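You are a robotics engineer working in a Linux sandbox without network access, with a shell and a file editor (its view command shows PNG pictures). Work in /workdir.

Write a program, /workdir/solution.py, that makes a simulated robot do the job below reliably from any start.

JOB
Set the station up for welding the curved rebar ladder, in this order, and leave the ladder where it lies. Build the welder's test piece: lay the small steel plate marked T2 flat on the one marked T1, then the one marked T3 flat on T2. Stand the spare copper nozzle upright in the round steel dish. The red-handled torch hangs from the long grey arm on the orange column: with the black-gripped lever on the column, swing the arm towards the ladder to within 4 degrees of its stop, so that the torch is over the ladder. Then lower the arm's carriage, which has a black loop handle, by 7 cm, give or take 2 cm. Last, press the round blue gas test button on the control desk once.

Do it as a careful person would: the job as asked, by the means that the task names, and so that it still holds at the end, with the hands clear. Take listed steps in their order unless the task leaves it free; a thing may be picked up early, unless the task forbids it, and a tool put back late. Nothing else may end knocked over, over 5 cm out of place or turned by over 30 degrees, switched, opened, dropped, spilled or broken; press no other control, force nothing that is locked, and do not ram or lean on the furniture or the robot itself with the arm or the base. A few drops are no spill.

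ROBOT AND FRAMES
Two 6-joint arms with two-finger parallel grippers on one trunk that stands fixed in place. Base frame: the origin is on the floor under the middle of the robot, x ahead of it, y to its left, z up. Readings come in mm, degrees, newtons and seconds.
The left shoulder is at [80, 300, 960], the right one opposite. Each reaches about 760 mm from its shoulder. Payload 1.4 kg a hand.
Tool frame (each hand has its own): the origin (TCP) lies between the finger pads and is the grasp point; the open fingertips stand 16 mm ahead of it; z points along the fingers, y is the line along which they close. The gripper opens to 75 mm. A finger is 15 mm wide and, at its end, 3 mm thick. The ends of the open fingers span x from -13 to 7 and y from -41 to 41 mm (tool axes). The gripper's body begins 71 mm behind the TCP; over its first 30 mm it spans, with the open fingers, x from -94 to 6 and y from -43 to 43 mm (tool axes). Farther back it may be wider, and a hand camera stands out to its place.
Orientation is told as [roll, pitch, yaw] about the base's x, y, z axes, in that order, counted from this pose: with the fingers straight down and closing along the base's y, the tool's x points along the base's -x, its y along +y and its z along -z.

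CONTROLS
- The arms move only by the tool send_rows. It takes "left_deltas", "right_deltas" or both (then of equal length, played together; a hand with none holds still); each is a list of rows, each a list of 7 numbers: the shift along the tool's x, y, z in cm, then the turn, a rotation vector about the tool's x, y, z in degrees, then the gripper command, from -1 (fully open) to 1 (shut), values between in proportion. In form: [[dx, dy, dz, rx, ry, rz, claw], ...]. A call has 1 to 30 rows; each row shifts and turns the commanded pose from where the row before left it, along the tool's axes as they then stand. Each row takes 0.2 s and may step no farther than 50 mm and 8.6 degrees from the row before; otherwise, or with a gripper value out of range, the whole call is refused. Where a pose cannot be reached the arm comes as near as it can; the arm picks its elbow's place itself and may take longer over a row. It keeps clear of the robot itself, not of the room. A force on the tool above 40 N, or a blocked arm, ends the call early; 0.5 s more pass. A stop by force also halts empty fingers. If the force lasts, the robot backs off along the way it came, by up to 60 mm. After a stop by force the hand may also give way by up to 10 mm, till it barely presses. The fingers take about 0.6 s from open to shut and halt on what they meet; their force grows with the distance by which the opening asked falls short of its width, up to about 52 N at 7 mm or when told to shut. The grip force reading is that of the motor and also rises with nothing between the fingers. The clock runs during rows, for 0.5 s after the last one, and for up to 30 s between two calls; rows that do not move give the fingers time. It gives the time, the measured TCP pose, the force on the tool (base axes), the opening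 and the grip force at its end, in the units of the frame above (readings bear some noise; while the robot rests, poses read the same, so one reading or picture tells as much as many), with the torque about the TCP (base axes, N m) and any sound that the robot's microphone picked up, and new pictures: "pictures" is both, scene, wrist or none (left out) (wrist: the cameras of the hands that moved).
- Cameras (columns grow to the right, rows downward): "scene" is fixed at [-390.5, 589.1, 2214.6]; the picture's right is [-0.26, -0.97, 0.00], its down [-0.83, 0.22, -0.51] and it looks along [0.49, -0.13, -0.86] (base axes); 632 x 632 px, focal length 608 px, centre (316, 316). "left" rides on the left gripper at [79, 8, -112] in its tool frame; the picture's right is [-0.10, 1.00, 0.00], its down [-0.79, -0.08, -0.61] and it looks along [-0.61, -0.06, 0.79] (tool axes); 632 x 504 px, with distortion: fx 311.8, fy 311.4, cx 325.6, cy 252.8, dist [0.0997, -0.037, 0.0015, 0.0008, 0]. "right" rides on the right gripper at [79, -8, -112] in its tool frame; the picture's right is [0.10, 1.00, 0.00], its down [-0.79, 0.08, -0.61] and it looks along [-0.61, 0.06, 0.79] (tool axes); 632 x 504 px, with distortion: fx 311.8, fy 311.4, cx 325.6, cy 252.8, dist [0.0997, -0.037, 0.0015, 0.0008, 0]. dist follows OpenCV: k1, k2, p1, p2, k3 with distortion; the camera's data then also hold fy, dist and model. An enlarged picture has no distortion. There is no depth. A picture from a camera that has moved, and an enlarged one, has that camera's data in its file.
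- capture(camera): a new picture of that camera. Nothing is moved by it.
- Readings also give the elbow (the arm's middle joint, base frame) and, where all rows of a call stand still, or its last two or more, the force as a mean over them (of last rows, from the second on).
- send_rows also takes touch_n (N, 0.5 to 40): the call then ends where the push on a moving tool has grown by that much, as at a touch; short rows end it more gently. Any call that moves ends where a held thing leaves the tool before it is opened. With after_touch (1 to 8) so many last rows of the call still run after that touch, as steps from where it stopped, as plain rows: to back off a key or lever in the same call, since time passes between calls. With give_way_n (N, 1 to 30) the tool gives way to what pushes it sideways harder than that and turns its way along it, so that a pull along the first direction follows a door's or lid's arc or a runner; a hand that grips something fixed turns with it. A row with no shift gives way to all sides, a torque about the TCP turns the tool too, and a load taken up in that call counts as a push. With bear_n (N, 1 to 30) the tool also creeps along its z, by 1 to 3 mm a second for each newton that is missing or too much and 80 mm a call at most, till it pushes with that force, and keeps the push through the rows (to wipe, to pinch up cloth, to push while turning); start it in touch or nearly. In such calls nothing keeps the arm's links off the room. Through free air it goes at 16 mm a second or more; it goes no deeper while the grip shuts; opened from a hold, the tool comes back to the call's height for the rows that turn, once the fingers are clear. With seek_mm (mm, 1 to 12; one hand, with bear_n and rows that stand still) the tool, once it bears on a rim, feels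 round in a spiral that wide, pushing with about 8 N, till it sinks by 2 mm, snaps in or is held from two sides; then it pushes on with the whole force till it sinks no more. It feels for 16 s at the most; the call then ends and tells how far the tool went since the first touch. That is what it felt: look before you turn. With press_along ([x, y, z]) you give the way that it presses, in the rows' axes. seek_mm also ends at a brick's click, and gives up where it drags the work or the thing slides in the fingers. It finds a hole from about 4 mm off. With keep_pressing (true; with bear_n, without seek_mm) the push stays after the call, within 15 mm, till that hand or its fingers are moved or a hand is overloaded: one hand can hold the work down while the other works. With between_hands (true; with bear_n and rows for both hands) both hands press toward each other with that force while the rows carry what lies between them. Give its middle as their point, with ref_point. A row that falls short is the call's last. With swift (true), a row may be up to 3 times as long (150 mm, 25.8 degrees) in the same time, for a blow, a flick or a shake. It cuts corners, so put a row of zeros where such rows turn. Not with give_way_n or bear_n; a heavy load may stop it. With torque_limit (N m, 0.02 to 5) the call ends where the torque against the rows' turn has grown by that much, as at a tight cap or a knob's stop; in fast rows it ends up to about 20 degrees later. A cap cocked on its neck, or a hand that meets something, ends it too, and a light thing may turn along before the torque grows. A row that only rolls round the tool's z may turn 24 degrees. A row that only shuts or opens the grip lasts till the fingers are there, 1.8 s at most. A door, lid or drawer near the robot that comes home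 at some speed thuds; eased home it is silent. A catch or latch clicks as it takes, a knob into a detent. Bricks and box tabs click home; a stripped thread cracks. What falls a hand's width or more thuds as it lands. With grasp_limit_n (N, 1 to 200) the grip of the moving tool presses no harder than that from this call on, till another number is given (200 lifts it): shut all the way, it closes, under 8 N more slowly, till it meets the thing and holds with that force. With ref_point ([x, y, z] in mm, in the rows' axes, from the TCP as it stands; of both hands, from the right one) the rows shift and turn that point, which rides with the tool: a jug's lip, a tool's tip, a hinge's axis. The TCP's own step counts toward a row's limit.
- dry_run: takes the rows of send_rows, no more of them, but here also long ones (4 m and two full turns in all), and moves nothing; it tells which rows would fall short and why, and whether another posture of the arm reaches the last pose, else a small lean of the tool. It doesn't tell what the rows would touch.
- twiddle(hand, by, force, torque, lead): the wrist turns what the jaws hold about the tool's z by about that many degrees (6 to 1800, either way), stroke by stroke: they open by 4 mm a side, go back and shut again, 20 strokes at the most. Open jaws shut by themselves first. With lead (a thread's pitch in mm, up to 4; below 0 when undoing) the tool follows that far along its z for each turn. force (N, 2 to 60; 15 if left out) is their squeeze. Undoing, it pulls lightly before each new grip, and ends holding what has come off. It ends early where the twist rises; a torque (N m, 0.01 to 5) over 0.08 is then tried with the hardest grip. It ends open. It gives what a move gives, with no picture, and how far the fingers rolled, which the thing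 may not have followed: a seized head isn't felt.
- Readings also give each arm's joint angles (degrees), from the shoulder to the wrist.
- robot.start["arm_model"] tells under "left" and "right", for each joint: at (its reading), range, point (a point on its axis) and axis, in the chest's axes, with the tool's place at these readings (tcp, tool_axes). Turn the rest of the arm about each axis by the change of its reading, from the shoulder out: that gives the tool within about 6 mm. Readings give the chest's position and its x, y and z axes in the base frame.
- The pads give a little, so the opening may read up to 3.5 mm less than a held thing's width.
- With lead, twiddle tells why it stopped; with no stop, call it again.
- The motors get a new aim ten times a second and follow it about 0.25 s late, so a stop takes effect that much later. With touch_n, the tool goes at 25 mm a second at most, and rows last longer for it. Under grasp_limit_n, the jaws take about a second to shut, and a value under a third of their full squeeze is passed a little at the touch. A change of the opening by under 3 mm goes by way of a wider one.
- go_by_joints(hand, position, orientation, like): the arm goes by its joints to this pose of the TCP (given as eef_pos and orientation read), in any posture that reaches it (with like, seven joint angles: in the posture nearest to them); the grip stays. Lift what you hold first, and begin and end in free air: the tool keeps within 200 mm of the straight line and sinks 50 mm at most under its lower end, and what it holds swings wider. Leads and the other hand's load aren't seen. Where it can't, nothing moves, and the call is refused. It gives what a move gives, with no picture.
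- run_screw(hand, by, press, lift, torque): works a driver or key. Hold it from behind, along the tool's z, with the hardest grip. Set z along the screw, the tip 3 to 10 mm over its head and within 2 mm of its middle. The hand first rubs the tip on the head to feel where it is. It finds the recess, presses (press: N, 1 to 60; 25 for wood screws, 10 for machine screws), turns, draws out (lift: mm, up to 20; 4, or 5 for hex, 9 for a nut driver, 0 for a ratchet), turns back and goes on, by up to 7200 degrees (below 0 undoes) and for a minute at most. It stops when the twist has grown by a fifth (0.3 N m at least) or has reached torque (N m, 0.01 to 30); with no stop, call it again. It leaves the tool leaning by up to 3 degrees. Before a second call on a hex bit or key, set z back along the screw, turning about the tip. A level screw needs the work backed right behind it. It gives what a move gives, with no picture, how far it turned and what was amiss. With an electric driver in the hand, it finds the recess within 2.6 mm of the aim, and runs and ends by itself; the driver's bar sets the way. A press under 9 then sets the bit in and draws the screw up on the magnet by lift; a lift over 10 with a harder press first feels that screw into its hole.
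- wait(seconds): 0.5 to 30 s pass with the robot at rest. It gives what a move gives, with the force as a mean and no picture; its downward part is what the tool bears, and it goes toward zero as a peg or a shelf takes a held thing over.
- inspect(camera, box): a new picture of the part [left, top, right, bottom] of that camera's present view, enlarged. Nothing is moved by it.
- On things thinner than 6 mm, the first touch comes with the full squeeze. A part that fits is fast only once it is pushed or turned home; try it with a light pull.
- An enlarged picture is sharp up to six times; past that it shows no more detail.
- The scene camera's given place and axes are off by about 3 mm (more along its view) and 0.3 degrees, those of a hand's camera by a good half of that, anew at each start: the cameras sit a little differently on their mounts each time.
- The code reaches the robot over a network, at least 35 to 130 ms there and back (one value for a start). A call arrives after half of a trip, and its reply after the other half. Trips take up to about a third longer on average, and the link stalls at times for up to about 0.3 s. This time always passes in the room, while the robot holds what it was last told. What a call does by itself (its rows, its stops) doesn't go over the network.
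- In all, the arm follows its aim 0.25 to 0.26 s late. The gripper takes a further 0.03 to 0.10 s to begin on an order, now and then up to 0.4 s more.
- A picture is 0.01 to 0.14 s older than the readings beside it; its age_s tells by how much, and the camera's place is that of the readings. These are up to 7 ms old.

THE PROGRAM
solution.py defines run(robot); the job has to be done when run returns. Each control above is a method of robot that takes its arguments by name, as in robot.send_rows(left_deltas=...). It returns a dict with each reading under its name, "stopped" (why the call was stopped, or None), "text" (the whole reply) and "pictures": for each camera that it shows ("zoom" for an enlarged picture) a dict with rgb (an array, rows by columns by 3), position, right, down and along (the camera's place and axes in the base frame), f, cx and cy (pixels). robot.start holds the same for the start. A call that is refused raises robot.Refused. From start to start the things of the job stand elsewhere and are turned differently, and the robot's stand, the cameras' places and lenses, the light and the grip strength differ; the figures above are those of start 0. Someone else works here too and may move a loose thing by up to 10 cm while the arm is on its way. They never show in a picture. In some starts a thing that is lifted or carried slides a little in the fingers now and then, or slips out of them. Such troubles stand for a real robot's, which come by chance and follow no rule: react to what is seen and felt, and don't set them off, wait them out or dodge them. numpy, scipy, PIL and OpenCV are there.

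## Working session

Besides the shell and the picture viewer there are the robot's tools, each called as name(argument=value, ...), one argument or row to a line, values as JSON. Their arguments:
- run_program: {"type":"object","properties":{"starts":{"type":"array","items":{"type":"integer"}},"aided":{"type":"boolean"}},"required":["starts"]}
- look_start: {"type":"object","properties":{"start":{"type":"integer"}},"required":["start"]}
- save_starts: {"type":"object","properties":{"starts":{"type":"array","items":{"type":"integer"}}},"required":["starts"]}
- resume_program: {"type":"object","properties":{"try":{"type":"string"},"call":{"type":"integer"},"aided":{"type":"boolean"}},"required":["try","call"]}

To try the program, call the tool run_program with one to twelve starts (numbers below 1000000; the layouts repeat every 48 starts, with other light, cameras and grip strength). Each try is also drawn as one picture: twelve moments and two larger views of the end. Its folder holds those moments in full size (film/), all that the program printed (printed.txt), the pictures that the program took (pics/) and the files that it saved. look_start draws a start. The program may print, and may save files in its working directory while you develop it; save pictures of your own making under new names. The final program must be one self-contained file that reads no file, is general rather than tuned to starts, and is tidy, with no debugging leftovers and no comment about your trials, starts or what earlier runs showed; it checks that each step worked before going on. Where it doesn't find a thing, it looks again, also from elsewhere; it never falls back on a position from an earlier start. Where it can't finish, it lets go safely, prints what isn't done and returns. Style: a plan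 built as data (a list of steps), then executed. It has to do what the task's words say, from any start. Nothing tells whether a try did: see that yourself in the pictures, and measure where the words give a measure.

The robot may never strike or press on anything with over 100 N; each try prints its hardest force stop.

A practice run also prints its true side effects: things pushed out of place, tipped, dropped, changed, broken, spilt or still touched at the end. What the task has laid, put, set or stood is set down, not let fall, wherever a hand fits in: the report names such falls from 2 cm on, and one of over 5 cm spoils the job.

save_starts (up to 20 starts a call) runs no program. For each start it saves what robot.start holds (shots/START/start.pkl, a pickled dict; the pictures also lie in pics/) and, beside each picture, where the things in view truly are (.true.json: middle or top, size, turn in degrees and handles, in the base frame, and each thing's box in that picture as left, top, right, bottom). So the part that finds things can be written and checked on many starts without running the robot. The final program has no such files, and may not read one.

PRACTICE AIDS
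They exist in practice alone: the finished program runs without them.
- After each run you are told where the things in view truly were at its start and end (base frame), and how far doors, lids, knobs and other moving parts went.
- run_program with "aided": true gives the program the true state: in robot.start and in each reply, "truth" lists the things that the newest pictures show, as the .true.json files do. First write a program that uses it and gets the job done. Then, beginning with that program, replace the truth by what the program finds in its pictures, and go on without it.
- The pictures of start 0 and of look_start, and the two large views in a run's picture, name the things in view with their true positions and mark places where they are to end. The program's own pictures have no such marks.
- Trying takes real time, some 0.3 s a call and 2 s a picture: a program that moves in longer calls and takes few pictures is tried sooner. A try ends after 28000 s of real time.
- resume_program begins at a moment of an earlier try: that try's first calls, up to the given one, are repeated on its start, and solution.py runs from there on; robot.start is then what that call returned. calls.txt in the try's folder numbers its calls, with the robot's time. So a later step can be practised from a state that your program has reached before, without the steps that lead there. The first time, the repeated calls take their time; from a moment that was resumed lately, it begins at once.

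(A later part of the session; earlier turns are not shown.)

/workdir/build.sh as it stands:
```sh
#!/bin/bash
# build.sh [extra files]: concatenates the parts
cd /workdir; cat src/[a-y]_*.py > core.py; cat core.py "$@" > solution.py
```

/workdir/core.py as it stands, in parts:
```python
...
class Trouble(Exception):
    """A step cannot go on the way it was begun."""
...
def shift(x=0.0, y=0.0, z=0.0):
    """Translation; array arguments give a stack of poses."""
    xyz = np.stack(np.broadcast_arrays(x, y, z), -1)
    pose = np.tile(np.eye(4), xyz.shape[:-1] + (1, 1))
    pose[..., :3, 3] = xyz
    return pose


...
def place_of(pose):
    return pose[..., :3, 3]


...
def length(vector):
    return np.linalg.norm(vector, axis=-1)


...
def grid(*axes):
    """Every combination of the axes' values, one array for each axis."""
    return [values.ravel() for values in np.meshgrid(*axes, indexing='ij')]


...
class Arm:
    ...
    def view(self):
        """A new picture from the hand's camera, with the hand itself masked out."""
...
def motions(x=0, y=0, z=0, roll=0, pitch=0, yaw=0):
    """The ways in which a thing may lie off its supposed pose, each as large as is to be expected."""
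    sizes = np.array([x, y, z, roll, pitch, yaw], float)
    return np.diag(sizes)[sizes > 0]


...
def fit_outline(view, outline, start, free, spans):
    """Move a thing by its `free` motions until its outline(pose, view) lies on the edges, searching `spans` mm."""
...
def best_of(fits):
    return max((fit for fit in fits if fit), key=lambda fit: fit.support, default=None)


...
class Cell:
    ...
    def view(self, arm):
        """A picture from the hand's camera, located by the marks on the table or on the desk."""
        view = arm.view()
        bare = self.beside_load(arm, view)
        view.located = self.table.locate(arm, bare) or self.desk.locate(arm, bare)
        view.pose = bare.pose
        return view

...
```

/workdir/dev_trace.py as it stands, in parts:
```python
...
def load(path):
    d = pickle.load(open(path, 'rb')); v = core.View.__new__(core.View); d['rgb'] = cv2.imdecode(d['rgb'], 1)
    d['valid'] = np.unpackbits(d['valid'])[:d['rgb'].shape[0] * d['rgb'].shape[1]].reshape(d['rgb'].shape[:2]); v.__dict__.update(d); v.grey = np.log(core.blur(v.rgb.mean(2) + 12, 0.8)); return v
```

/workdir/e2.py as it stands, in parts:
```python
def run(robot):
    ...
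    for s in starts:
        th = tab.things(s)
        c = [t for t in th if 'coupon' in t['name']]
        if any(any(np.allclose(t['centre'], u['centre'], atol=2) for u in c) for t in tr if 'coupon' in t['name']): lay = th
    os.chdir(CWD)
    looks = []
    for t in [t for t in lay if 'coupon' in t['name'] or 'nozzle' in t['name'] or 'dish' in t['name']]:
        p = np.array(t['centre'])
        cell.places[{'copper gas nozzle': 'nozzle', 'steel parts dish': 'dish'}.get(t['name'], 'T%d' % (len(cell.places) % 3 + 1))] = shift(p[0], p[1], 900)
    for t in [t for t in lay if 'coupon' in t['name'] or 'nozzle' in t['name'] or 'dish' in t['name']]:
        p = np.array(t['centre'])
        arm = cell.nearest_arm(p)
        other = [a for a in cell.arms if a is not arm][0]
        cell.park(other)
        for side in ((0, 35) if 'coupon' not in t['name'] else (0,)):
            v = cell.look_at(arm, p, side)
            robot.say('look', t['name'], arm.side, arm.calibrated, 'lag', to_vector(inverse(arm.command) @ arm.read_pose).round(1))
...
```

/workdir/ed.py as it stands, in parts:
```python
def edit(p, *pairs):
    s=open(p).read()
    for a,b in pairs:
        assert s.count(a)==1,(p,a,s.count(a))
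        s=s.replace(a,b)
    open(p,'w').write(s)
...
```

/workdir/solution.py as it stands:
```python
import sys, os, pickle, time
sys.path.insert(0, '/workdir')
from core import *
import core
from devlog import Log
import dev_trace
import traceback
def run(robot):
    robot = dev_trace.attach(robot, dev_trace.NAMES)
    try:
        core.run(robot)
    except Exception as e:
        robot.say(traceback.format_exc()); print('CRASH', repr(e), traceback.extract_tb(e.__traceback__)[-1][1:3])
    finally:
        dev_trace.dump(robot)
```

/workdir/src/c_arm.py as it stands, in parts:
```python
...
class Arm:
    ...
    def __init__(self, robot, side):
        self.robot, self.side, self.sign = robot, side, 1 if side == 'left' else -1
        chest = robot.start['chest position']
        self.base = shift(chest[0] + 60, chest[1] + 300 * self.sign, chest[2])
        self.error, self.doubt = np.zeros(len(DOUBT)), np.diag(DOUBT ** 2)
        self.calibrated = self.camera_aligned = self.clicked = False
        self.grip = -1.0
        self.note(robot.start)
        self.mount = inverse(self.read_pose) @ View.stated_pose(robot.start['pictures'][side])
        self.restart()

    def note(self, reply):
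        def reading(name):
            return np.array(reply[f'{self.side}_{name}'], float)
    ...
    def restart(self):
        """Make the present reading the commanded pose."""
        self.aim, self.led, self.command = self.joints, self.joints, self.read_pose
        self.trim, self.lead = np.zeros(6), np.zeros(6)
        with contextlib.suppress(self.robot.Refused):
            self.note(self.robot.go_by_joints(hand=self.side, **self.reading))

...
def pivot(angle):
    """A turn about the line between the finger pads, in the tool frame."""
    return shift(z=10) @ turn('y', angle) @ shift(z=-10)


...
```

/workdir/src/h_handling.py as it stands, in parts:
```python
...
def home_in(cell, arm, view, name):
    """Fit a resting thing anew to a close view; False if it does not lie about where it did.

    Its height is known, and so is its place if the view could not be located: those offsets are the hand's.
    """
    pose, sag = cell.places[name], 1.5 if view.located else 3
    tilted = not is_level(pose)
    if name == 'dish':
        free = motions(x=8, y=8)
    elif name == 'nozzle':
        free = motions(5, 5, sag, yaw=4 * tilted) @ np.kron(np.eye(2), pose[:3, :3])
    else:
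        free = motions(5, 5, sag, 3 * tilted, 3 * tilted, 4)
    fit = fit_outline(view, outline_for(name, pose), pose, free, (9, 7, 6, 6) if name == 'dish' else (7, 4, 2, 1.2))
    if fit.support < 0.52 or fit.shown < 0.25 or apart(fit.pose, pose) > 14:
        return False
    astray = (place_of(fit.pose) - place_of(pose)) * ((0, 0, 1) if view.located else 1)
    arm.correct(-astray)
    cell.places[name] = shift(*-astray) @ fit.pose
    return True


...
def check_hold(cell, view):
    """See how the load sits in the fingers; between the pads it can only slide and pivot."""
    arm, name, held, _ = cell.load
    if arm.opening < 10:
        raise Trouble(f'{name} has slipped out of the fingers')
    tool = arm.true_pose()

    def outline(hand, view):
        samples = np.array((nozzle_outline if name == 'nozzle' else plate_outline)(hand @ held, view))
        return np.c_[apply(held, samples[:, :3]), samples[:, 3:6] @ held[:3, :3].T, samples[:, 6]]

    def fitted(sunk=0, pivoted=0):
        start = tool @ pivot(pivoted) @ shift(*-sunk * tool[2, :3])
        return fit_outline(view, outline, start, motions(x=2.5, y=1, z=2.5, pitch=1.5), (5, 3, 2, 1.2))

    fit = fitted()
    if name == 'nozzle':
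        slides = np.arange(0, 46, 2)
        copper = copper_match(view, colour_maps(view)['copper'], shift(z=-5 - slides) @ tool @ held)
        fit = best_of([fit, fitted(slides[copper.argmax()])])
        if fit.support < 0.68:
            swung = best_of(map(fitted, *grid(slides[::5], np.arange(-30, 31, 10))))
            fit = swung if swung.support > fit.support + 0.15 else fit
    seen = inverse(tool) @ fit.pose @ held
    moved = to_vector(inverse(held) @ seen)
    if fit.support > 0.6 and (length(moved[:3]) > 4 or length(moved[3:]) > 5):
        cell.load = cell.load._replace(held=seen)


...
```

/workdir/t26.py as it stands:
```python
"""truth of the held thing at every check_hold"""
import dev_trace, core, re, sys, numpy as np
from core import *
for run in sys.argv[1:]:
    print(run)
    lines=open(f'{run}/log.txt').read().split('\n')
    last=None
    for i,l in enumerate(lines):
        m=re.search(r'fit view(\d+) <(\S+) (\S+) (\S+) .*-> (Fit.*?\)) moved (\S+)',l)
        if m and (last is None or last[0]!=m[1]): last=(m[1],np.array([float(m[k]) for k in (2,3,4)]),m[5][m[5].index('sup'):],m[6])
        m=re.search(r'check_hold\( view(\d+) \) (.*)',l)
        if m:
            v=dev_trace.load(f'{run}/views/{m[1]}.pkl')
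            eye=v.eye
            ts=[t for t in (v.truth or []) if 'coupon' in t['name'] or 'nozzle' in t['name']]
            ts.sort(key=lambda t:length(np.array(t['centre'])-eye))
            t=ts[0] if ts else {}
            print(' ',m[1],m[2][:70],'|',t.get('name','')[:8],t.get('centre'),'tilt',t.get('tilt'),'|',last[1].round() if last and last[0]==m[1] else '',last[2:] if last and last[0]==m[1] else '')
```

View /workdir/v/m.png

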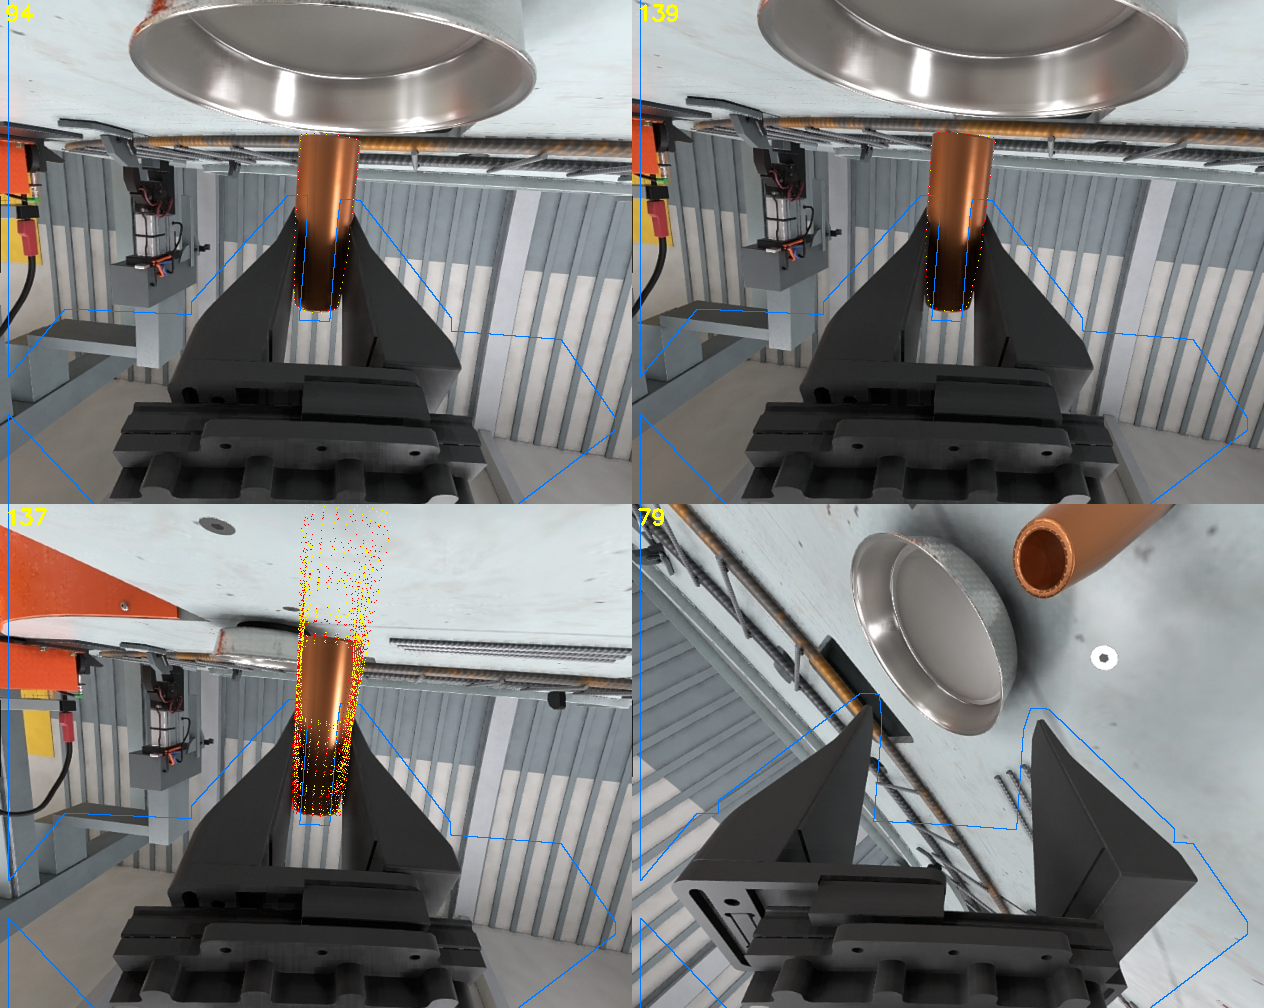

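```bash
cd /workdir && cat > t43.py <<'EOF'
import dev_trace, core, re, sys, glob, numpy as np
from core import *
for log in sorted(glob.glob('runs/02[6-9]*/log.txt')+glob.glob('runs/03*/log.txt')):
    run=log[:-8]; lines=open(log).read().split('\n')
    for i,l in enumerate(lines):
        if re.search(r'home_in\( \w+ view\w* dish',l):
            m=re.search(r'fit view(\d+) <(\S+) (\S+) (\S+) ',lines[i-1])
            if not m: continue
            try: v=dev_trace.load(f'{run}/views/{m[1]}.pkl')
            except Exception: continue
            pose=shift(*[float(m[k]) for k in (2,3,4)])
            out=[]
            for free,spans in ((motions(x=8,y=8),(9,7,6,6)),(motions(8,8,3),(9,7,6,6)),(motions(8,8,5),(9,6,4,4)),(motions(8,8,5),(9,6,4,2.5))):
                f=fit_outline(v,dish_outline,pose,free,spans)
                out.append(f'{f.support:.2f} '+' '.join('%5.1f'%x for x in place_of(f.pose)-place_of(pose)))
            s=v.eye-place_of(pose)
            print(run[5:].ljust(13),m[1].rjust(3),'loc' if v.located else '   ','el%3.0f'%np.degrees(np.arcsin((s[2]-42)/length(s-(0,0,42)))),' | '.join(out))
EOF
python3 t43.py
```

```text
027_start18   156     el 23 0.55   3.2   1.3   0.0 | 0.74   3.9   0.8  -1.9 | 0.71   3.9   0.8  -1.9 | 0.52   3.8   0.9  -1.7
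027_start27   184 loc el 37 0.14   4.2   0.5   0.0 | 0.13   4.0   0.4   0.2 | 0.14  -1.3   1.4   2.4 | 0.15  -1.4   1.7   3.0
027_start27   186 loc el 36 0.71  -0.0  -1.6   0.0 | 0.73  -0.2  -1.8   1.6 | 0.74  -0.1  -1.8   1.8 | 0.68  -0.1  -1.8   1.9
027_start28   143 loc el 23 0.76  -1.7   0.5   0.0 | 0.71  -2.2   0.6   0.9 | 0.70  -2.3   0.6   1.1 | 0.58  -2.4   0.5   1.0
029_start13   106 loc el 45 0.74   3.6  -6.0   0.0 | 0.71   3.6  -5.9   0.0 | 0.77   3.7  -5.9   0.3 | 0.65   3.7  -5.9   0.8
029_start14   131 loc el 36 0.73   0.2  -1.2   0.0 | 0.74  -0.2  -1.1   1.3 | 0.78  -0.2  -1.1   1.3 | 0.70  -0.2  -1.1   1.6
029_start2     99 loc el 44 0.74   0.7   1.4   0.0 | 0.76   0.5   1.2   1.0 | 0.80   0.5   1.2   1.2 | 0.74   0.5   1.2   1.3
029_start27   219 loc el 36 0.74  -0.6  -0.6   0.0 | 0.71  -0.6  -0.6   1.1 | 0.87  -0.5  -0.6   1.6 | 0.66  -0.4  -0.6   1.8
029_start4    114     el 23 0.84  -0.8   0.5   0.0 | 0.89  -0.8   0.5  -0.7 | 0.83  -1.3   0.5  -0.9 | 0.78  -1.4   0.6  -0.8
029_start5    133 loc el 30 0.82   1.3  -0.1   0.0 | 0.85   1.1   0.3   0.9 | 0.82   1.1   0.4   1.3 | 0.61   1.1   0.3   1.5
030_start15    87 loc el 45 0.73   1.6  -0.8   0.0 | 0.71   1.6  -0.9  -0.2 | 0.81   1.7  -0.9   0.2 | 0.67   1.7  -0.9   0.5
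030_start16    96 loc el 44 0.80   0.6  -0.1   0.0 | 0.88   0.5   0.2   1.8 | 0.86   0.4   0.2   2.2 | 0.73   0.4   0.3   2.5
030_start17   130 loc el 24 0.81  -0.4   1.2   0.0 | 0.81  -0.6   1.1   0.6 | 0.82  -0.7   1.1   0.8 | 0.63  -0.8   1.2   1.0
030_start19   293 loc el 36 0.23   5.8  -2.9   0.0 | 0.24   5.9  -3.6   0.7 | 0.16   5.4  -0.7   0.7 | 0.16   5.5  -1.0   1.2
030_start19   378     el 18 0.94  -0.9   1.6   0.0 | 0.93  -1.0   1.7   0.1 | 0.84  -1.0   1.6   0.0 | 0.72  -0.9   1.5  -0.1
030_start20   121 loc el 31 0.77  -0.7   1.0   0.0 | 0.79  -0.7   1.0   0.2 | 0.83  -0.8   0.9   0.1 | 0.60  -0.7   1.0   0.5
030_start21   121 loc el 44 0.71   1.1  -0.4   0.0 | 0.80   0.9  -0.4   1.2 | 0.82   0.8  -0.4   1.4 | 0.75   0.9  -0.4   1.5
031_start19   129 loc el 36 0.83   1.7   0.2   0.0 | 0.81   1.6   0.4   0.8 | 0.81   1.6   0.5   1.2 | 0.66   1.6   0.6   1.7
031_start22   113     el 19 0.77  -1.7  -1.2   0.0 | 0.75  -1.5  -1.3  -0.6 | 0.69  -1.5  -1.3  -0.7 | 0.56  -1.5  -1.4  -0.7
031_start23   173     el 15 0.72   1.4   1.4   0.0 | 0.80  -0.7   2.5   2.1 | 0.80  -0.8   2.5   2.3 | 0.52  -0.9   2.5   2.4
031_start24   119 loc el 35 0.87  -0.4  -0.2   0.0 | 0.87  -0.5  -0.2   0.4 | 0.81  -0.6  -0.2   0.6 | 0.67  -0.5  -0.2   0.8
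031_start25   115 loc el 45 0.83   1.1  -0.1   0.0 | 0.83   1.1  -0.2  -0.2 | 0.84   1.1  -0.1   0.0 | 0.64   1.1  -0.1   0.4
031_start26   103 loc el 37 0.73  -0.7   0.8   0.0 | 0.78  -1.3   0.6   1.5 | 0.75  -1.3   0.6   1.9 | 0.58  -1.2   0.6   2.3
032_start28   199 loc el 24 0.83  -1.8   0.0   0.0 | 0.83  -1.8   0.0  -0.0 | 0.85  -1.9   0.0   0.3 | 0.57  -1.9   0.0   0.6
032_start29   107 loc el 45 0.66   0.6   0.9   0.0 | 0.68   0.5   0.8   0.5 | 0.82   0.4   0.8   1.0 | 0.66   0.4   0.8   1.3
032_start30   111 loc el 37 0.65   0.6   0.8   0.0 | 0.68   0.1   0.5   1.6 | 0.70   0.1   0.5   1.8 | 0.62   0.1   0.5   2.0
032_start31   103 loc el 44 0.70   0.9   0.0   0.0 | 0.66   0.9  -0.1  -0.3 | 0.84   0.9  -0.0   0.1 | 0.65   0.9  -0.0   0.4
032_start32   145     el 19 0.65   0.0   1.4   0.0 | 0.67   0.1   1.4  -0.1 | 0.68   0.0   1.4  -0.1 | 0.55   0.1   1.3  -0.2
032_start33   138 loc el 37 0.78   0.2   1.0   0.0 | 0.77   0.2   1.0   0.3 | 0.80   0.2   1.0   0.8 | 0.62   0.2   1.0   1.2
032_start34   116 loc el 37 0.74  -1.1   0.2   0.0 | 0.79  -1.2   0.2   0.5 | 0.72  -1.2   0.1   0.7 | 0.72  -1.2   0.1   0.9
032_start35   143 loc el 22 0.73  -0.1   0.6   0.0 | 0.71  -0.1   0.6   0.1 | 0.74  -0.2   0.7   0.3 | 0.65  -0.4   0.7   0.4
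034_start102  202     el 18 0.84  -2.0   0.8   0.0 | 0.84  -2.2   0.7   0.3 | 0.78  -2.1   0.8   0.1 | 0.71  -2.1   0.8  -0.0
034_start103   94     el 15 0.48   5.0  -2.6   0.0 | 0.90  -1.4   0.3   4.6 | 0.80  -1.5   0.4   4.7 | 0.68  -1.6   0.5   4.7
034_start103  139     el 15 0.44   2.2  -0.6   0.0 | 0.84   0.1   0.7   2.5 | 0.83   0.1   0.7   2.5 | 0.83   0.1   0.7   2.5
034_start103  182     el 15 0.55   1.4  -0.3   0.0 | 0.84  -0.3   0.9   2.1 | 0.81  -0.2   1.0   2.1 | 0.77  -0.1   1.0   2.0
```

```bash
cd /workdir && python3 t26.py runs/02[3-9]* runs/03[0-24]* 2>&1 | grep -v "Load(T" | grep "nozzle\|runs" | sed 's/-> None //; s/Load(nozzle//; s/copper g//' | awk '/^runs/{r=$1; next} {print substr(r,6), $0}' | cut -c1-175 | awk '{ if (match($0,/tilt [0-9.]+/)) {t=substr($0,RSTART+5,RLENGTH-5)+0; match($0,/sup=[0-9.]+/); s=substr($0,RSTART+4,RLENGTH-4)+0; if (t>3 || s<0.72) print} else print}'
```

```text
023_start1   238  [21.5,0.0,37.3,0.0,-149.9,-0.0])  |  [555.0, -344.0, 1007.0] tilt 1 | [ 536. -335. 1011.] ('sup=0.70 shown=0.45)', '[0.9,-0.1,-1.5,0.0,-0.0,0.0]')
024_start12 FileNotFoundError: [Errno 2] No such file or directory: 'runs/024_start12/log.txt'
```

```bash
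cd /workdir && python3 t26.py $(ls runs/02[3-9]*/log.txt runs/03*/log.txt | sed 's/.log.txt//') 2>&1 | grep -v "Load(T" | grep "nozzle\|runs\|Error" | sed 's/-> None //; s/Load(nozzle//; s/copper g//' | awk '/^runs/{r=$1; next} {print substr(r,6), $0}' | cut -c1-175 | awk '{ n++; if (match($0,/tilt [0-9.]+/)) {t=substr($0,RSTART+5,RLENGTH-5)+0; match($0,/sup=[0-9.]+/); s=substr($0,RSTART+4,RLENGTH-4)+0; if (t>3 || s<0.72) print} else print} END{print n}'
```

```text
023_start1   238  [21.5,0.0,37.3,0.0,-149.9,-0.0])  |  [555.0, -344.0, 1007.0] tilt 1 | [ 536. -335. 1011.] ('sup=0.70 shown=0.45)', '[0.9,-0.1,-1.5,0.0,-0.0,0.0]')
030_start19   346  [47.4,0.1,-6.7,0.0,-72.5,0.0])  |  [168.0, -648.0, 967.0] tilt 92 | [ 169. -657.  977.] ('sup=1.00 shown=0.50)', '[0.9,0.1,-2.4,-0.0,2.4,0.0]')
030_start19   350  [47.4,0.1,-6.7,0.0,-72.5,0.0])  |  [332.0, -457.0, 968.0] tilt 90 | [ 336. -448.  979.] ('sup=1.00 shown=0.50)', '[0.2,-0.1,-0.7,0.0,0.7,0.0]')
030_start19   374  [33.1,0.0,23.9,-0.0,-119.8,-0.0])  |  [339.0, -448.0, 963.0] tilt 93 | [ 342. -442.  968.] ('sup=0.89 shown=0.44)', '[1.1,0.0,-1.6,-0.0,0.7,-0.0]')
031_start23   171  [35.2,0.0,20.1,-0.0,-114.8,-0.0])  |  [700.0, -555.0, 983.0] tilt 1 | [ 706. -558.  987.] ('sup=0.71 shown=0.39)', '[-2.4,-0.1,-1.0,0.0,0.5,0.0]')
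031_start23   173  [30.4,-0.4,24.4,-0.0,-124.5,0.0])  |  [709.0, -379.0, 1002.0] tilt 0 | [ 714. -382. 1005.] ('sup=0.50 shown=0.39)', '[-1.0,-0.3,-2.2,-0.0,0.1,0.0]')
032_start30   111  [24.3,0.0,39.6,0.0,-149.6,-0.0])  |  [606.0, -241.0, 1006.0] tilt 0 | [ 603. -244. 1016.] ('sup=0.68 shown=0.47)', '[1.5,-0.1,0.9,0.0,-0.1,0.0]')
032_start32   143  [34.1,0.0,23.1,-0.0,-120.0,-0.0])  |  [686.0, -510.0, 989.0] tilt 0 | [ 684. -508.  994.] ('sup=0.69 shown=0.42)', '[-0.2,0.1,0.4,-0.0,0.3,-0.0]')
032_start32   145  [34.1,0.0,23.1,-0.0,-120.0,-0.0])  |  [591.0, -391.0, 1003.0] tilt 1 | [ 590. -386. 1008.] ('sup=0.65 shown=0.42)', '[-0.4,0.1,1.1,-0.0,0.2,-0.0]')
032_start34   116  [25.9,0.0,35.7,-0.0,-140.0,-0.0])  |  [553.0, -335.0, 1007.0] tilt 0 | [ 549. -338. 1014.] ('sup=0.71 shown=0.45)', '[1.5,-0.1,-1.6,0.0,0.1,-0.0]')
034_start103   137  [39.2,0.0,11.8,0.0,-105.2,-0.0])  |  [478.0, -347.0, 984.0] tilt 1 | [ 472. -346.  989.] ('sup=0.65 shown=0.45)', '[0.3,-0.1,-0.7,-0.0,0.7,0.0]')
034_start103   141  [39.2,0.0,11.8,0.0,-105.2,-0.0])  |  [476.0, -347.0, 983.0] tilt 9 | [ 468. -349.  988.] ('sup=0.89 shown=0.44)', '[0.0,-0.1,-0.2,0.0,-0.3,0.0]')
91
```

```bash
cd /workdir && python3 - <<'EOF'
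import glob,re,collections
for log in sorted(glob.glob('runs/02[3-9]*/log.txt')+glob.glob('runs/03*/log.txt')):
    d=collections.defaultdict(list)
    for l in open(log):
        m=re.search(r'fit view(\d+) .*sup=(\S+)',l)
        if m: d[m[1]].append(float(m[2]))
    for v,s in d.items():
        if len(s)>=37:
            sw=[s[2+5*0+k::7][:5] for k in range(7)]
            print(log[5:-8],v,'plain',s[:2],'by pivot',[max(x) for x in sw])
EOF
```

```text
031_start23 173 plain [0.5, 0.4] by pivot [0.65, 0.71, 0.78, 0.5, 0.77, 0.63, 0.47]
032_start30 111 plain [0.68, 0.68] by pivot [0.58, 0.75, 0.89, 0.72, 0.73, 0.51, 0.38]
032_start32 145 plain [0.65, 0.65] by pivot [0.78, 0.57, 0.54, 0.68, 0.79, 0.69, 0.6]
034_start103 137 plain [0.65, 0.65] by pivot [0.68, 0.7, 0.74, 0.65, 0.86, 0.74, 0.54]
```

```bash
cd /workdir && cat > /tmp/e.py <<'EOF'
import sys; sys.path.insert(0,'/workdir')
from ed import *
edit('src/c_arm.py',
('''                self.restart()
                raise Trouble(f'the {self.side} arm was stopped: {reply["stopped"] or "out of reach"}')
''','''                self.restart()
                if reply['stopped'] or len(aims):
                    raise Trouble(f'the {self.side} arm was stopped: {reply["stopped"] or "out of reach"}')
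'''))
edit('src/h_handling.py',
('''        free = motions(x=8, y=8)
''','''        free = motions(8, 8, sag)
'''),
('''    def fitted(sunk=0, pivoted=0):
        start = tool @ pivot(pivoted) @ shift(*-sunk * tool[2, :3])
        return fit_outline(view, outline, start, motions(x=2.5, y=1, z=2.5, pitch=1.5), (5, 3, 2, 1.2))

    fit = fitted()
''','''    def fitted(sunk):
        return fit_outline(view, outline, shift(z=-sunk) @ tool, motions(x=2.5, y=1, z=2.5, pitch=1.5), (5, 3, 2, 1.2))

    fit = fitted(0)
'''),
('''        if fit.support < 0.68:
            swung = best_of(map(fitted, *grid(slides[::5], np.arange(-30, 31, 10))))
            fit = swung if swung.support > fit.support + 0.15 else fit
''',''))
EOF
python3 /tmp/e.py; grep -H "left the tool\|slipped" runs/*/printed.txt | sed 's/the [a-z]* arm was stopped.*held/held/; s/; the comm.*//; s/.printed.txt//' | cut -c6-120; echo; grep -H "no longer\|cannot be brought" runs/02[5-9]*/printed.txt runs/03*/printed.txt | sed 's/.printed.txt//' | cut -c6-120 | uniq -c; ls -d runs/02[5-9]* runs/03* | wc -l
```

```text
022_start1:lay plate T3 on T2: held thing left the tool
023_start1:lay plate T2 on T1: held thing left the tool
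023_start1:lay plate T2 on T1: held thing left the tool
029_start27:lay plate T2 on T1: held thing left the tool
029_start5:lay plate T2 on T1: held thing left the tool
030_start19:stand the nozzle in the dish: held thing left the tool
031_start19:lay plate T2 on T1: held thing left the tool
032_start28:lay plate T2 on T1: held thing left the tool
034_start102:lay plate T2 on T1: held thing left the tool

      1 029_start13:lay plate T2 on T1: T2 is no longer where it was
      1 029_start5:lay plate T2 on T1: T2 is no longer where it was
      1 030_start17:lay plate T2 on T1: T2 is no longer where it was
      1 030_start19:stand the nozzle in the dish: nozzle cannot be brought onto dish
      1 031_start19:lay plate T3 on T2: T3 is no longer where it was
      1 031_start25:lay plate T3 on T2: T3 is no longer where it was
      1 032_start32:lay plate T3 on T2: T3 is no longer where it was
      1 032_start35:lay plate T2 on T1: T2 is no longer where it was
      3 033_start103:stand the nozzle in the dish: nozzle cannot be brought onto dish
      1 034_start102:lay plate T2 on T1: T2 cannot be brought onto T1
      2 034_start103:stand the nozzle in the dish: nozzle cannot be brought onto dish
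39
```

```bash
cd /workdir && ./build.sh && python3 lint.py solution.py && python3 -c "import solution" && awk 'length > 120 {print FNR": "length}' solution.py
```

```text
(no output)
```

run_program(
  starts=[36,37,38,39,40,41],
)

```text
start 36: the program ran to its end; ended at 426 s after 203 calls; force stops 0; side effects: none; picture: runs/035_start36/film.png
truly, at the start (base frame, mm): steel test coupon middle [566.0, -383.0, 905.0], turned -3.0 degrees; steel test coupon middle [371.0, -513.0, 905.0], turned -78.0 degrees; steel test coupon middle [252.0, -623.0, 905.0], turned 176.0 degrees; copper gas nozzle middle [138.0, -899.0, 936.0], turned -137.0 degrees; steel parts dish middle [115.0, -752.0, 921.0], turned 127.0 degrees; torch swing lever middle [867.0, 268.0, 1192.0], turned to 25.0 degrees (shut 0.0, open 32.0); torch lift carriage middle [840.0, 233.0, 1257.0], slid to 90.0 (shut -8.0, open 100.0); curved rebar ladder middle [707.0, -1336.0, 913.0], turned 135.0 degrees; return button middle [395.0, 418.0, 930.0], slid to -0.0 (shut 0.0, open 5.0); welder switch middle [459.0, 482.0, 938.0], turned to 0.0 degrees (shut 0.0, open 76.0); current dial middle [524.0, 416.0, 941.0], turned to 0.0 degrees (shut 0.0, open 240.0); emergency stop button middle [269.0, 552.0, 960.0], slid to 0.0 (shut 0.0, open 7.0); clamp valve knob middle [589.0, 351.0, 938.0], turned to 0.0 degrees (shut 0.0, open 76.0); ribbed cross bar middle [396.0, -713.0, 904.0], turned -133.0 degrees; ribbed cross bar middle [426.0, -725.0, 904.0], turned -134.0 degrees; pusher valve knob middle [654.0, 286.0, 938.0], turned to 0.0 degrees (shut 0.0, open 76.0)
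truly, at the end (base frame, mm): steel test coupon middle [371.0, -511.0, 915.0], turned -78.0 degrees; steel test coupon middle [371.0, -513.0, 905.0], turned -78.0 degrees; steel test coupon middle [373.0, -510.0, 925.0], turned 105.0 degrees; copper gas nozzle middle [115.0, -760.0, 951.0], turned -149.0 degrees; steel parts dish middle [115.0, -752.0, 921.0], turned 127.0 degrees; torch swing lever middle [865.0, 270.0, 1192.0], turned to 0.0 degrees (shut 0.0, open 32.0); torch lift carriage middle [826.0, 250.0, 1191.0], slid to 23.9 (shut -8.0, open 100.0); gas test button middle [525.0, 288.0, 930.0], slid to -0.0 (shut 0.0, open 5.0); curved rebar ladder middle [707.0, -1336.0, 913.0], turned 135.0 degrees; emergency stop button middle [269.0, 552.0, 960.0], slid to 0.0 (shut 0.0, open 7.0); return button middle [395.0, 418.0, 930.0], slid to -0.0 (shut 0.0, open 5.0); main switch middle [394.0, 547.0, 938.0], turned to 0.0 degrees (shut 0.0, open 76.0); ammeter needle middle [404.0, 584.0, 988.0], turned to -0.0 degrees (shut 0.0, open 270.0); air gauge needle middle [348.0, 640.0, 988.0], turned to -0.0 degrees (shut 0.0, open 270.0); bend button middle [460.0, 353.0, 930.0], slid to -0.0 (shut 0.0, open 5.0); welder switch middle [459.0, 482.0, 938.0], turned to 0.0 degrees (shut 0.0, open 76.0)
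truly, parts that move: torch swing lever turns from 0 (shut) to 32 (open) degrees: 25 at the start, -0 to 25 on the way, 0 at the end; torch lift carriage slides from -8 (shut) to 100 (open) mm: 90 at the start, 23.9 to 90 on the way, 23.9 at the end; return button slides from 0 (shut) to 5 (open) mm: -0 at the start, -0 to -0 on the way, -0 at the end; welder switch turns from 0 (shut) to 76 (open) degrees: 0 at the start, 0 to 0 on the way, 0 at the end; current dial turns from 0 (shut) to 240 (open) degrees: 0 at the start, 0 to 0 on the way, 0 at the end; emergency stop button slides from 0 (shut) to 7 (open) mm: 0 at the start, 0 to 0 on the way, 0 at the end; clamp valve knob turns from 0 (shut) to 76 (open) degrees: 0 at the start, 0 to 0 on the way, 0 at the end; pusher valve knob turns from 0 (shut) to 76 (open) degrees: 0 at the start, 0 to 0 on the way, 0 at the end

start 37: the program ran to its end; ended at 451 s after 231 calls; force stops 0; side effects: none; picture: runs/035_start37/film.png
truly, at the start (base frame, mm): steel test coupon middle [609.0, 193.0, 905.0], turned -120.0 degrees; steel test coupon middle [569.0, 73.0, 905.0], turned 80.0 degrees; steel test coupon middle [513.0, -63.0, 905.0], turned -67.0 degrees; copper gas nozzle middle [565.0, -422.0, 936.0], turned -99.0 degrees; steel parts dish middle [746.0, -287.0, 921.0], turned 88.0 degrees; torch swing lever middle [423.0, 902.0, 1192.0], turned to 25.0 degrees (shut 0.0, open 32.0); torch lift carriage middle [429.0, 859.0, 1257.0], slid to 90.0 (shut -8.0, open 100.0); curved rebar ladder middle [1445.0, -345.0, 913.0], turned 180.0 degrees; wire brush middle [755.0, 410.0, 920.0], turned -87.0 degrees; weld button middle [260.0, 675.0, 930.0], slid to -0.0 (shut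 0.0, open 5.0); spanner middle [815.0, 340.0, 904.0], turned -96.0 degrees
truly, at the end (base frame, mm): steel test coupon middle [571.0, 72.0, 915.0], turned -100.0 degrees; steel test coupon middle [574.0, 74.0, 925.0], turned -59.0 degrees; copper gas nozzle middle [751.0, -288.0, 951.0], turned -90.0 degrees; steel parts dish middle [746.0, -287.0, 921.0], turned 88.0 degrees; torch swing lever middle [420.0, 903.0, 1192.0], turned to 0.0 degrees (shut 0.0, open 32.0); torch lift carriage middle [407.0, 861.0, 1188.0], slid to 20.8 (shut -8.0, open 100.0); gas test button middle [168.0, 675.0, 930.0], slid to -0.0 (shut 0.0, open 5.0); curved rebar ladder middle [1445.0, -345.0, 913.0], turned 180.0 degrees; weld button middle [260.0, 675.0, 930.0], slid to -0.0 (shut 0.0, open 5.0); pusher valve knob middle [260.0, 765.0, 938.0], turned to 0.0 degrees (shut 0.0, open 76.0); bend button middle [76.0, 675.0, 930.0], slid to -0.0 (shut 0.0, open 5.0); clamp valve knob middle [168.0, 765.0, 938.0], turned to 0.0 degrees (shut 0.0, open 76.0); current dial middle [76.0, 765.0, 941.0], turned to 0.0 degrees (shut 0.0, open 240.0); return button middle [-16.0, 675.0, 930.0], slid to -0.0 (shut 0.0, open 5.0); torch arm middle [486.0, 802.0, 1273.0], slid to 100.0 (shut 0.0, open 220.0); welder switch middle [-16.0, 765.0, 938.0], turned to 0.0 degrees (shut 0.0, open 76.0)
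truly, parts that move: torch swing lever turns from 0 (shut) to 32 (open) degrees: 25 at the start, -0 to 25 on the way, 0 at the end; torch lift carriage slides from -8 (shut) to 100 (open) mm: 90 at the start, 20.8 to 90 on the way, 20.8 at the end; weld button slides from 0 (shut) to 5 (open) mm: -0 at the start, -0 to -0 on the way, -0 at the end; pusher valve knob turns from 0 (shut) to 76 (open) degrees: 0 at the start, 0 to 0 on the way, 0 at the end; clamp valve knob turns from 0 (shut) to 76 (open) degrees: 0 at the start, 0 to 0 on the way, 0 at the end; current dial turns from 0 (shut) to 240 (open) degrees: 0 at the start, 0 to 0 on the way, 0 at the end; return button slides from 0 (shut) to 5 (open) mm: -0 at the start, -0 to -0 on the way, -0 at the end; welder switch turns from 0 (shut) to 76 (open) degrees: 0 at the start, 0 to 0 on the way, 0 at the end

start 38: the program ran to its end; ended at 471 s after 250 calls; force stops 0; side effects: none; picture: runs/035_start38/film.png
truly, at the start (base frame, mm): steel test coupon middle [485.0, 97.0, 905.0], turned -115.0 degrees; steel test coupon middle [496.0, -37.0, 905.0], turned 70.0 degrees; steel test coupon middle [617.0, -193.0, 905.0], turned 125.0 degrees; copper gas nozzle middle [564.0, -532.0, 936.0], turned -58.0 degrees; steel parts dish middle [542.0, -344.0, 921.0], turned -179.0 degrees; torch swing lever middle [423.0, 852.0, 1192.0], turned to 25.0 degrees (shut 0.0, open 32.0); torch lift carriage middle [429.0, 809.0, 1257.0], slid to 90.0 (shut -8.0, open 100.0); gas test button middle [168.0, 625.0, 930.0], slid to -0.0 (shut 0.0, open 5.0); curved rebar ladder middle [1445.0, -395.0, 913.0], turned 180.0 degrees; weld button middle [260.0, 625.0, 930.0], slid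 to -0.0 (shut 0.0, open 5.0); wire brush middle [755.0, 360.0, 920.0], turned -87.0 degrees; ribbed cross bar middle [682.0, -174.0, 904.0], turned -88.0 degrees; spanner middle [815.0, 290.0, 904.0], turned -96.0 degrees; ribbed cross bar middle [712.0, -162.0, 904.0], turned -89.0 degrees; pusher valve knob middle [260.0, 715.0, 938.0], turned to 0.0 degrees (shut 0.0, open 76.0)
truly, at the end (base frame, mm): steel test coupon middle [499.0, -39.0, 915.0], turned -109.0 degrees; steel test coupon middle [497.0, -38.0, 925.0], turned 72.0 degrees; copper gas nozzle middle [544.0, -344.0, 951.0], turned -48.0 degrees; steel parts dish middle [542.0, -344.0, 921.0], turned -179.0 degrees; torch swing lever middle [420.0, 853.0, 1192.0], turned to 0.0 degrees (shut 0.0, open 32.0); torch lift carriage middle [407.0, 811.0, 1190.0], slid to 22.3 (shut -8.0, open 100.0); gas test button middle [168.0, 625.0, 930.0], slid to -0.0 (shut 0.0, open 5.0); curved rebar ladder middle [1445.0, -395.0, 913.0], turned 180.0 degrees; weld button middle [260.0, 625.0, 930.0], slid to -0.0 (shut 0.0, open 5.0); bend button middle [76.0, 625.0, 930.0], slid to -0.0 (shut 0.0, open 5.0); clamp valve knob middle [168.0, 715.0, 938.0], turned to 0.0 degrees (shut 0.0, open 76.0); return button middle [-16.0, 625.0, 930.0], slid to -0.0 (shut 0.0, open 5.0); pusher valve knob middle [260.0, 715.0, 938.0], turned to 0.0 degrees (shut 0.0, open 76.0); current dial middle [76.0, 715.0, 941.0], turned to 0.0 degrees (shut 0.0, open 240.0); welder switch middle [-16.0, 715.0, 938.0], turned to 0.0 degrees (shut 0.0, open 76.0)
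truly, parts that move: torch swing lever turns from 0 (shut) to 32 (open) degrees: 25 at the start, -0 to 25 on the way, 0 at the end; torch lift carriage slides from -8 (shut) to 100 (open) mm: 90 at the start, 22.3 to 90 on the way, 22.3 at the end; gas test button slides from 0 (shut) to 5 (open) mm: -0 at the start, -0 to 5 on the way, -0 at the end; weld button slides from 0 (shut) to 5 (open) mm: -0 at the start, -0 to -0 on the way, -0 at the end; pusher valve knob turns from 0 (shut) to 76 (open) degrees: 0 at the start, 0 to 0 on the way, 0 at the end; bend button slides from 0 (shut) to 5 (open) mm: -0 at the start, -0 to -0 on the way, -0 at the end; clamp valve knob turns from 0 (shut) to 76 (open) degrees: 0 at the start, 0 to 0 on the way, 0 at the end; current dial turns from 0 (shut) to 240 (open) degrees: 0 at the start, 0 to 0 on the way, 0 at the end
lay plate T3 on T2: the right arm was stopped: stopped in row 11 (right hand): the held thing left the tool; the commanded pose is now the measured one

start 39: the program ran to its end; ended at 773 s after 361 calls; force stops 6, the hardest at 40 N; side effects: none; picture: runs/035_start39/film.png
truly, at the start (base frame, mm): steel test coupon middle [556.0, -256.0, 905.0], turned 52.0 degrees; steel test coupon middle [465.0, -309.0, 905.0], turned -163.0 degrees; steel test coupon middle [326.0, -554.0, 905.0], turned -37.0 degrees; copper gas nozzle middle [38.0, -711.0, 936.0], turned 117.0 degrees; steel parts dish middle [271.0, -718.0, 921.0], turned -93.0 degrees; torch swing lever middle [902.0, 303.0, 1192.0], turned to 25.0 degrees (shut 0.0, open 32.0); torch lift carriage middle [875.0, 268.0, 1257.0], slid to 90.0 (shut -8.0, open 100.0); gas test button middle [561.0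, 323.0, 930.0], slid to -0.0 (shut 0.0, open 5.0); curved rebar ladder middle [742.0, -1301.0, 913.0], turned 135.0 degrees; bend button middle [496.0, 388.0, 930.0], slid to -0.0 (shut 0.0, open 5.0); current dial middle [559.0, 452.0, 941.0], turned to 0.0 degrees (shut 0.0, open 240.0); weld button middle [626.0, 258.0, 930.0], slid to -0.0 (shut 0.0, open 5.0); welder switch middle [494.0, 517.0, 938.0], turned to 0.0 degrees (shut 0.0, open 76.0); clamp valve knob middle [624.0, 387.0, 938.0], turned to 0.0 degrees (shut 0.0, open 76.0); main switch middle [429.0, 582.0, 938.0], turned to 0.0 degrees (shut 0.0, open 76.0); pusher valve knob middle [689.0, 322.0, 938.0], turned to 0.0 degrees (shut 0.0, open 76.0)
truly, at the end (base frame, mm): steel test coupon middle [465.0, -307.0, 925.0], turned 18.0 degrees; copper gas nozzle middle [274.0, -721.0, 951.0], turned 145.0 degrees; steel parts dish middle [271.0, -718.0, 921.0], turned -93.0 degrees; torch swing lever middle [900.0, 306.0, 1192.0], turned to 0.0 degrees (shut 0.0, open 32.0); torch lift carriage middle [861.0, 285.0, 1223.0], slid to 56.0 (shut -8.0, open 100.0); gas test button middle [561.0, 323.0, 930.0], slid to -0.0 (shut 0.0, open 5.0); curved rebar ladder middle [742.0, -1301.0, 913.0], turned 135.0 degrees; emergency stop button middle [304.0, 587.0, 960.0], slid to 0.0 (shut 0.0, open 7.0); return button middle [431.0, 453.0, 930.0], slid to -0.0 (shut 0.0, open 5.0); main switch middle [429.0, 582.0, 938.0], turned to 0.0 degrees (shut 0.0, open 76.0); ammeter needle middle [440.0, 619.0, 988.0], turned to -0.0 degrees (shut 0.0, open 270.0); air gauge needle middle [383.0, 675.0, 988.0], turned to -0.0 degrees (shut 0.0, open 270.0); bend button middle [496.0, 388.0, 930.0], slid to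 -0.0 (shut 0.0, open 5.0); welder switch middle [494.0, 517.0, 938.0], turned to 0.0 degrees (shut 0.0, open 76.0); air supply lever middle [203.0, 717.0, 893.0], turned to 0.0 degrees (shut 0.0, open 90.0); current dial middle [559.0, 452.0, 941.0], turned to 0.0 degrees (shut 0.0, open 240.0)
truly, parts that move: torch swing lever turns from 0 (shut) to 32 (open) degrees: 25 at the start, -0 to 25 on the way, 0 at the end; torch lift carriage slides from -8 (shut) to 100 (open) mm: 90 at the start, 56 to 90 on the way, 56 at the end; gas test button slides from 0 (shut) to 5 (open) mm: -0 at the start, -0 to -0 on the way, -0 at the end; bend button slides from 0 (shut) to 5 (open) mm: -0 at the start, -0 to -0 on the way, -0 at the end; current dial turns from 0 (shut) to 240 (open) degrees: 0 at the start, 0 to 0 on the way, 0 at the end; weld button slides from 0 (shut) to 5 (open) mm: -0 at the start, -0 to -0 on the way, -0 at the end; welder switch turns from 0 (shut) to 76 (open) degrees: 0 at the start, 0 to 0 on the way, 0 at the end; clamp valve knob turns from 0 (shut) to 76 (open) degrees: 0 at the start, 0 to 0 on the way, 0 at the end
lay plate T2 on T1: T2 has slipped out of the fingers
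lay plate T2 on T1: the right arm was stopped: stopped in row 1 (right hand): the held thing left the tool; the commanded pose is now the measured one
lay plate T2 on T1: T2 is no longer where it was
lower the carriage: the left arm was stopped: stopped in row 3 (left hand): the force on the tool passed its limit at 40 N (the readings are from after the stop); the commanded pose is now the measured one
lower the carriage: the left arm was stopped: stopped in row 3 (left hand): the force on the tool passed its limit at 40 N (the readings are from after the stop); the commanded pose is now the measured one
lower the carriage: the left arm was stopped: stopped in row 2 (left hand): the force on the tool passed its limit at 40 N (the readings are from after the stop); the commanded pose is now the measured one
lower the carriage: the left arm was stopped: stopped in row 3 (left hand): the force on the tool passed its limit at 40 N (the readings are from after the stop); the commanded pose is now the measured one
lower the carriage: the left arm was stopped: stopped in row 3 (left hand): the force on the tool passed its limit at 40 N (the readings are from after the stop); the commanded pose is now the measured one
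lower the carriage: the left arm was stopped: stopped in row 2 (left hand): the force on the tool passed its limit at 40 N (the readings are from after the stop); the commanded pose is now the measured one
not done: lower the carriage
not done: press the gas test button

start 40: the program ran to its end; ended at 507 s after 255 calls; force stops 0; side effects: none; picture: runs/035_start40/film.png
truly, at the start (base frame, mm): steel test coupon middle [499.0, 72.0, 905.0], turned 67.0 degrees; steel test coupon middle [550.0, -36.0, 905.0], turned 5.0 degrees; steel test coupon middle [428.0, -110.0, 905.0], turned -16.0 degrees; copper gas nozzle middle [689.0, -331.0, 936.0], turned 154.0 degrees; steel parts dish middle [547.0, -289.0, 921.0], turned 90.0 degrees; torch swing lever middle [273.0, 952.0, 1192.0], turned to 25.0 degrees (shut 0.0, open 32.0); torch lift carriage middle [279.0, 909.0, 1257.0], slid to 90.0 (shut -8.0, open 100.0); gas test button middle [18.0, 725.0, 930.0], slid to -0.0 (shut 0.0, open 5.0); curved rebar ladder middle [1295.0, -295.0, 913.0], turned 180.0 degrees; wire brush middle [605.0, 460.0, 920.0], turned -87.0 degrees; spanner middle [665.0, 390.0, 904.0], turned -96.0 degrees
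truly, at the end (base frame, mm): steel test coupon middle [555.0, -34.0, 925.0], turned 6.0 degrees; copper gas nozzle middle [550.0, -288.0, 951.0], turned 160.0 degrees; steel parts dish middle [547.0, -289.0, 921.0], turned 90.0 degrees; torch swing lever middle [270.0, 953.0, 1192.0], turned to 0.0 degrees (shut 0.0, open 32.0); torch lift carriage middle [257.0, 911.0, 1188.0], slid to 20.3 (shut -8.0, open 100.0); gas test button middle [18.0, 725.0, 930.0], slid to -0.0 (shut 0.0, open 5.0); curved rebar ladder middle [1295.0, -295.0, 913.0], turned 180.0 degrees; weld button middle [110.0, 725.0, 930.0], slid to -0.0 (shut 0.0, open 5.0); wire brush middle [605.0, 460.0, 920.0], turned -87.0 degrees; pusher valve knob middle [110.0, 815.0, 938.0], turned to 0.0 degrees (shut 0.0, open 76.0); spanner middle [665.0, 390.0, 904.0], turned -96.0 degrees; torch arm middle [336.0, 852.0, 1272.0], slid to 100.0 (shut 0.0, open 220.0); clamp valve knob middle [18.0, 815.0, 938.0], turned to 0.0 degrees (shut 0.0, open 76.0)
truly, parts that move: torch swing lever turns from 0 (shut) to 32 (open) degrees: 25 at the start, -0 to 25 on the way, 0 at the end; torch lift carriage slides from -8 (shut) to 100 (open) mm: 90 at the start, 20.3 to 90 on the way, 20.3 at the end; gas test button slides from 0 (shut) to 5 (open) mm: -0 at the start, -0 to 5 on the way, -0 at the end; weld button slides from 0 (shut) to 5 (open) mm: -0 at the start, -0 to -0 on the way, -0 at the end; pusher valve knob turns from 0 (shut) to 76 (open) degrees: 0 at the start, 0 to 0 on the way, 0 at the end; clamp valve knob turns from 0 (shut) to 76 (open) degrees: 0 at the start, 0 to 0 on the way, 0 at the end; near outer centring finger slides from 0 (shut) to 170 (open) mm: 0 at the start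, 0 to 0 on the way, 0 at the end; bend button slides from 0 (shut) to 5 (open) mm: -0 at the start, -0 to -0 on the way, -0 at the end

start 41: the program ran to its end; ended at 391 s after 206 calls; force stops 0; side effects: none; picture: runs/035_start41/film.png
truly, at the start (base frame, mm): steel test coupon middle [540.0, -315.0, 905.0], turned 176.0 degrees; steel test coupon middle [416.0, -421.0, 905.0], turned -116.0 degrees; steel test coupon middle [447.0, -499.0, 905.0], turned 46.0 degrees; copper gas nozzle middle [53.0, -680.0, 936.0], turned -28.0 degrees; steel parts dish middle [226.0, -775.0, 921.0], turned -153.0 degrees; torch swing lever middle [867.0, 268.0, 1192.0], turned to 25.0 degrees (shut 0.0, open 32.0); torch lift carriage middle [840.0, 233.0, 1257.0], slid to 90.0 (shut -8.0, open 100.0); gas test button middle [525.0, 288.0, 930.0], slid to -0.0 (shut 0.0, open 5.0); curved rebar ladder middle [707.0, -1336.0, 913.0], turned 135.0 degrees; return button middle [395.0, 418.0, 930.0], slid to -0.0 (shut 0.0, open 5.0); bend button middle [460.0, 353.0, 930.0], slid to -0.0 (shut 0.0, open 5.0); welder switch middle [459.0, 482.0, 938.0], turned to 0.0 degrees (shut 0.0, open 76.0); current dial middle [524.0, 416.0, 941.0], turned to 0.0 degrees (shut 0.0, open 240.0); ribbed cross bar middle [429.0, -624.0, 904.0], turned -133.0 degrees; emergency stop button middle [269.0, 552.0, 960.0], slid to 0.0 (shut 0.0, open 7.0); main switch middle [394.0, 547.0, 938.0], turned to 0.0 degrees (shut 0.0, open 76.0)
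truly, at the end (base frame, mm): steel test coupon middle [416.0, -421.0, 905.0], turned -116.0 degrees; steel test coupon middle [415.0, -421.0, 925.0], turned 64.0 degrees; copper gas nozzle middle [227.0, -778.0, 951.0], turned -3.0 degrees; steel parts dish middle [226.0, -775.0, 921.0], turned -153.0 degrees; torch swing lever middle [865.0, 270.0, 1192.0], turned to 0.0 degrees (shut 0.0, open 32.0); torch lift carriage middle [826.0, 250.0, 1186.0], slid to 18.9 (shut -8.0, open 100.0); gas test button middle [525.0, 288.0, 930.0], slid to -0.0 (shut 0.0, open 5.0); curved rebar ladder middle [707.0, -1336.0, 913.0], turned 135.0 degrees; emergency stop button middle [269.0, 552.0, 960.0], slid to 0.0 (shut 0.0, open 7.0); return button middle [395.0, 418.0, 930.0], slid to -0.0 (shut 0.0, open 5.0); main switch middle [394.0, 547.0, 938.0], turned to 0.0 degrees (shut 0.0, open 76.0); ammeter needle middle [404.0, 584.0, 988.0], turned to -0.0 degrees (shut 0.0, open 270.0); air gauge needle middle [348.0, 640.0, 988.0], turned to -0.0 degrees (shut 0.0, open 270.0); welder switch middle [459.0, 482.0, 938.0], turned to 0.0 degrees (shut 0.0, open 76.0); bend button middle [460.0, 353.0, 930.0], slid to -0.0 (shut 0.0, open 5.0); air supply lever middle [167.0, 681.0, 893.0], turned to 0.0 degrees (shut 0.0, open 90.0)
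truly, parts that move: torch swing lever turns from 0 (shut) to 32 (open) degrees: 25 at the start, -0 to 25 on the way, 0 at the end; torch lift carriage slides from -8 (shut) to 100 (open) mm: 90 at the start, 18.9 to 90 on the way, 18.9 at the end; gas test button slides from 0 (shut) to 5 (open) mm: -0 at the start, -0 to 5 on the way, -0 at the end; return button slides from 0 (shut) to 5 (open) mm: -0 at the start, -0 to -0 on the way, -0 at the end; bend button slides from 0 (shut) to 5 (open) mm: -0 at the start, -0 to -0 on the way, -0 at the end; welder switch turns from 0 (shut) to 76 (open) degrees: 0 at the start, 0 to 0 on the way, 0 at the end; current dial turns from 0 (shut) to 240 (open) degrees: 0 at the start, 0 to 0 on the way, 0 at the end; emergency stop button slides from 0 (shut) to 7 (open) mm: 0 at the start, 0 to 0 on the way, 0 at the end
```

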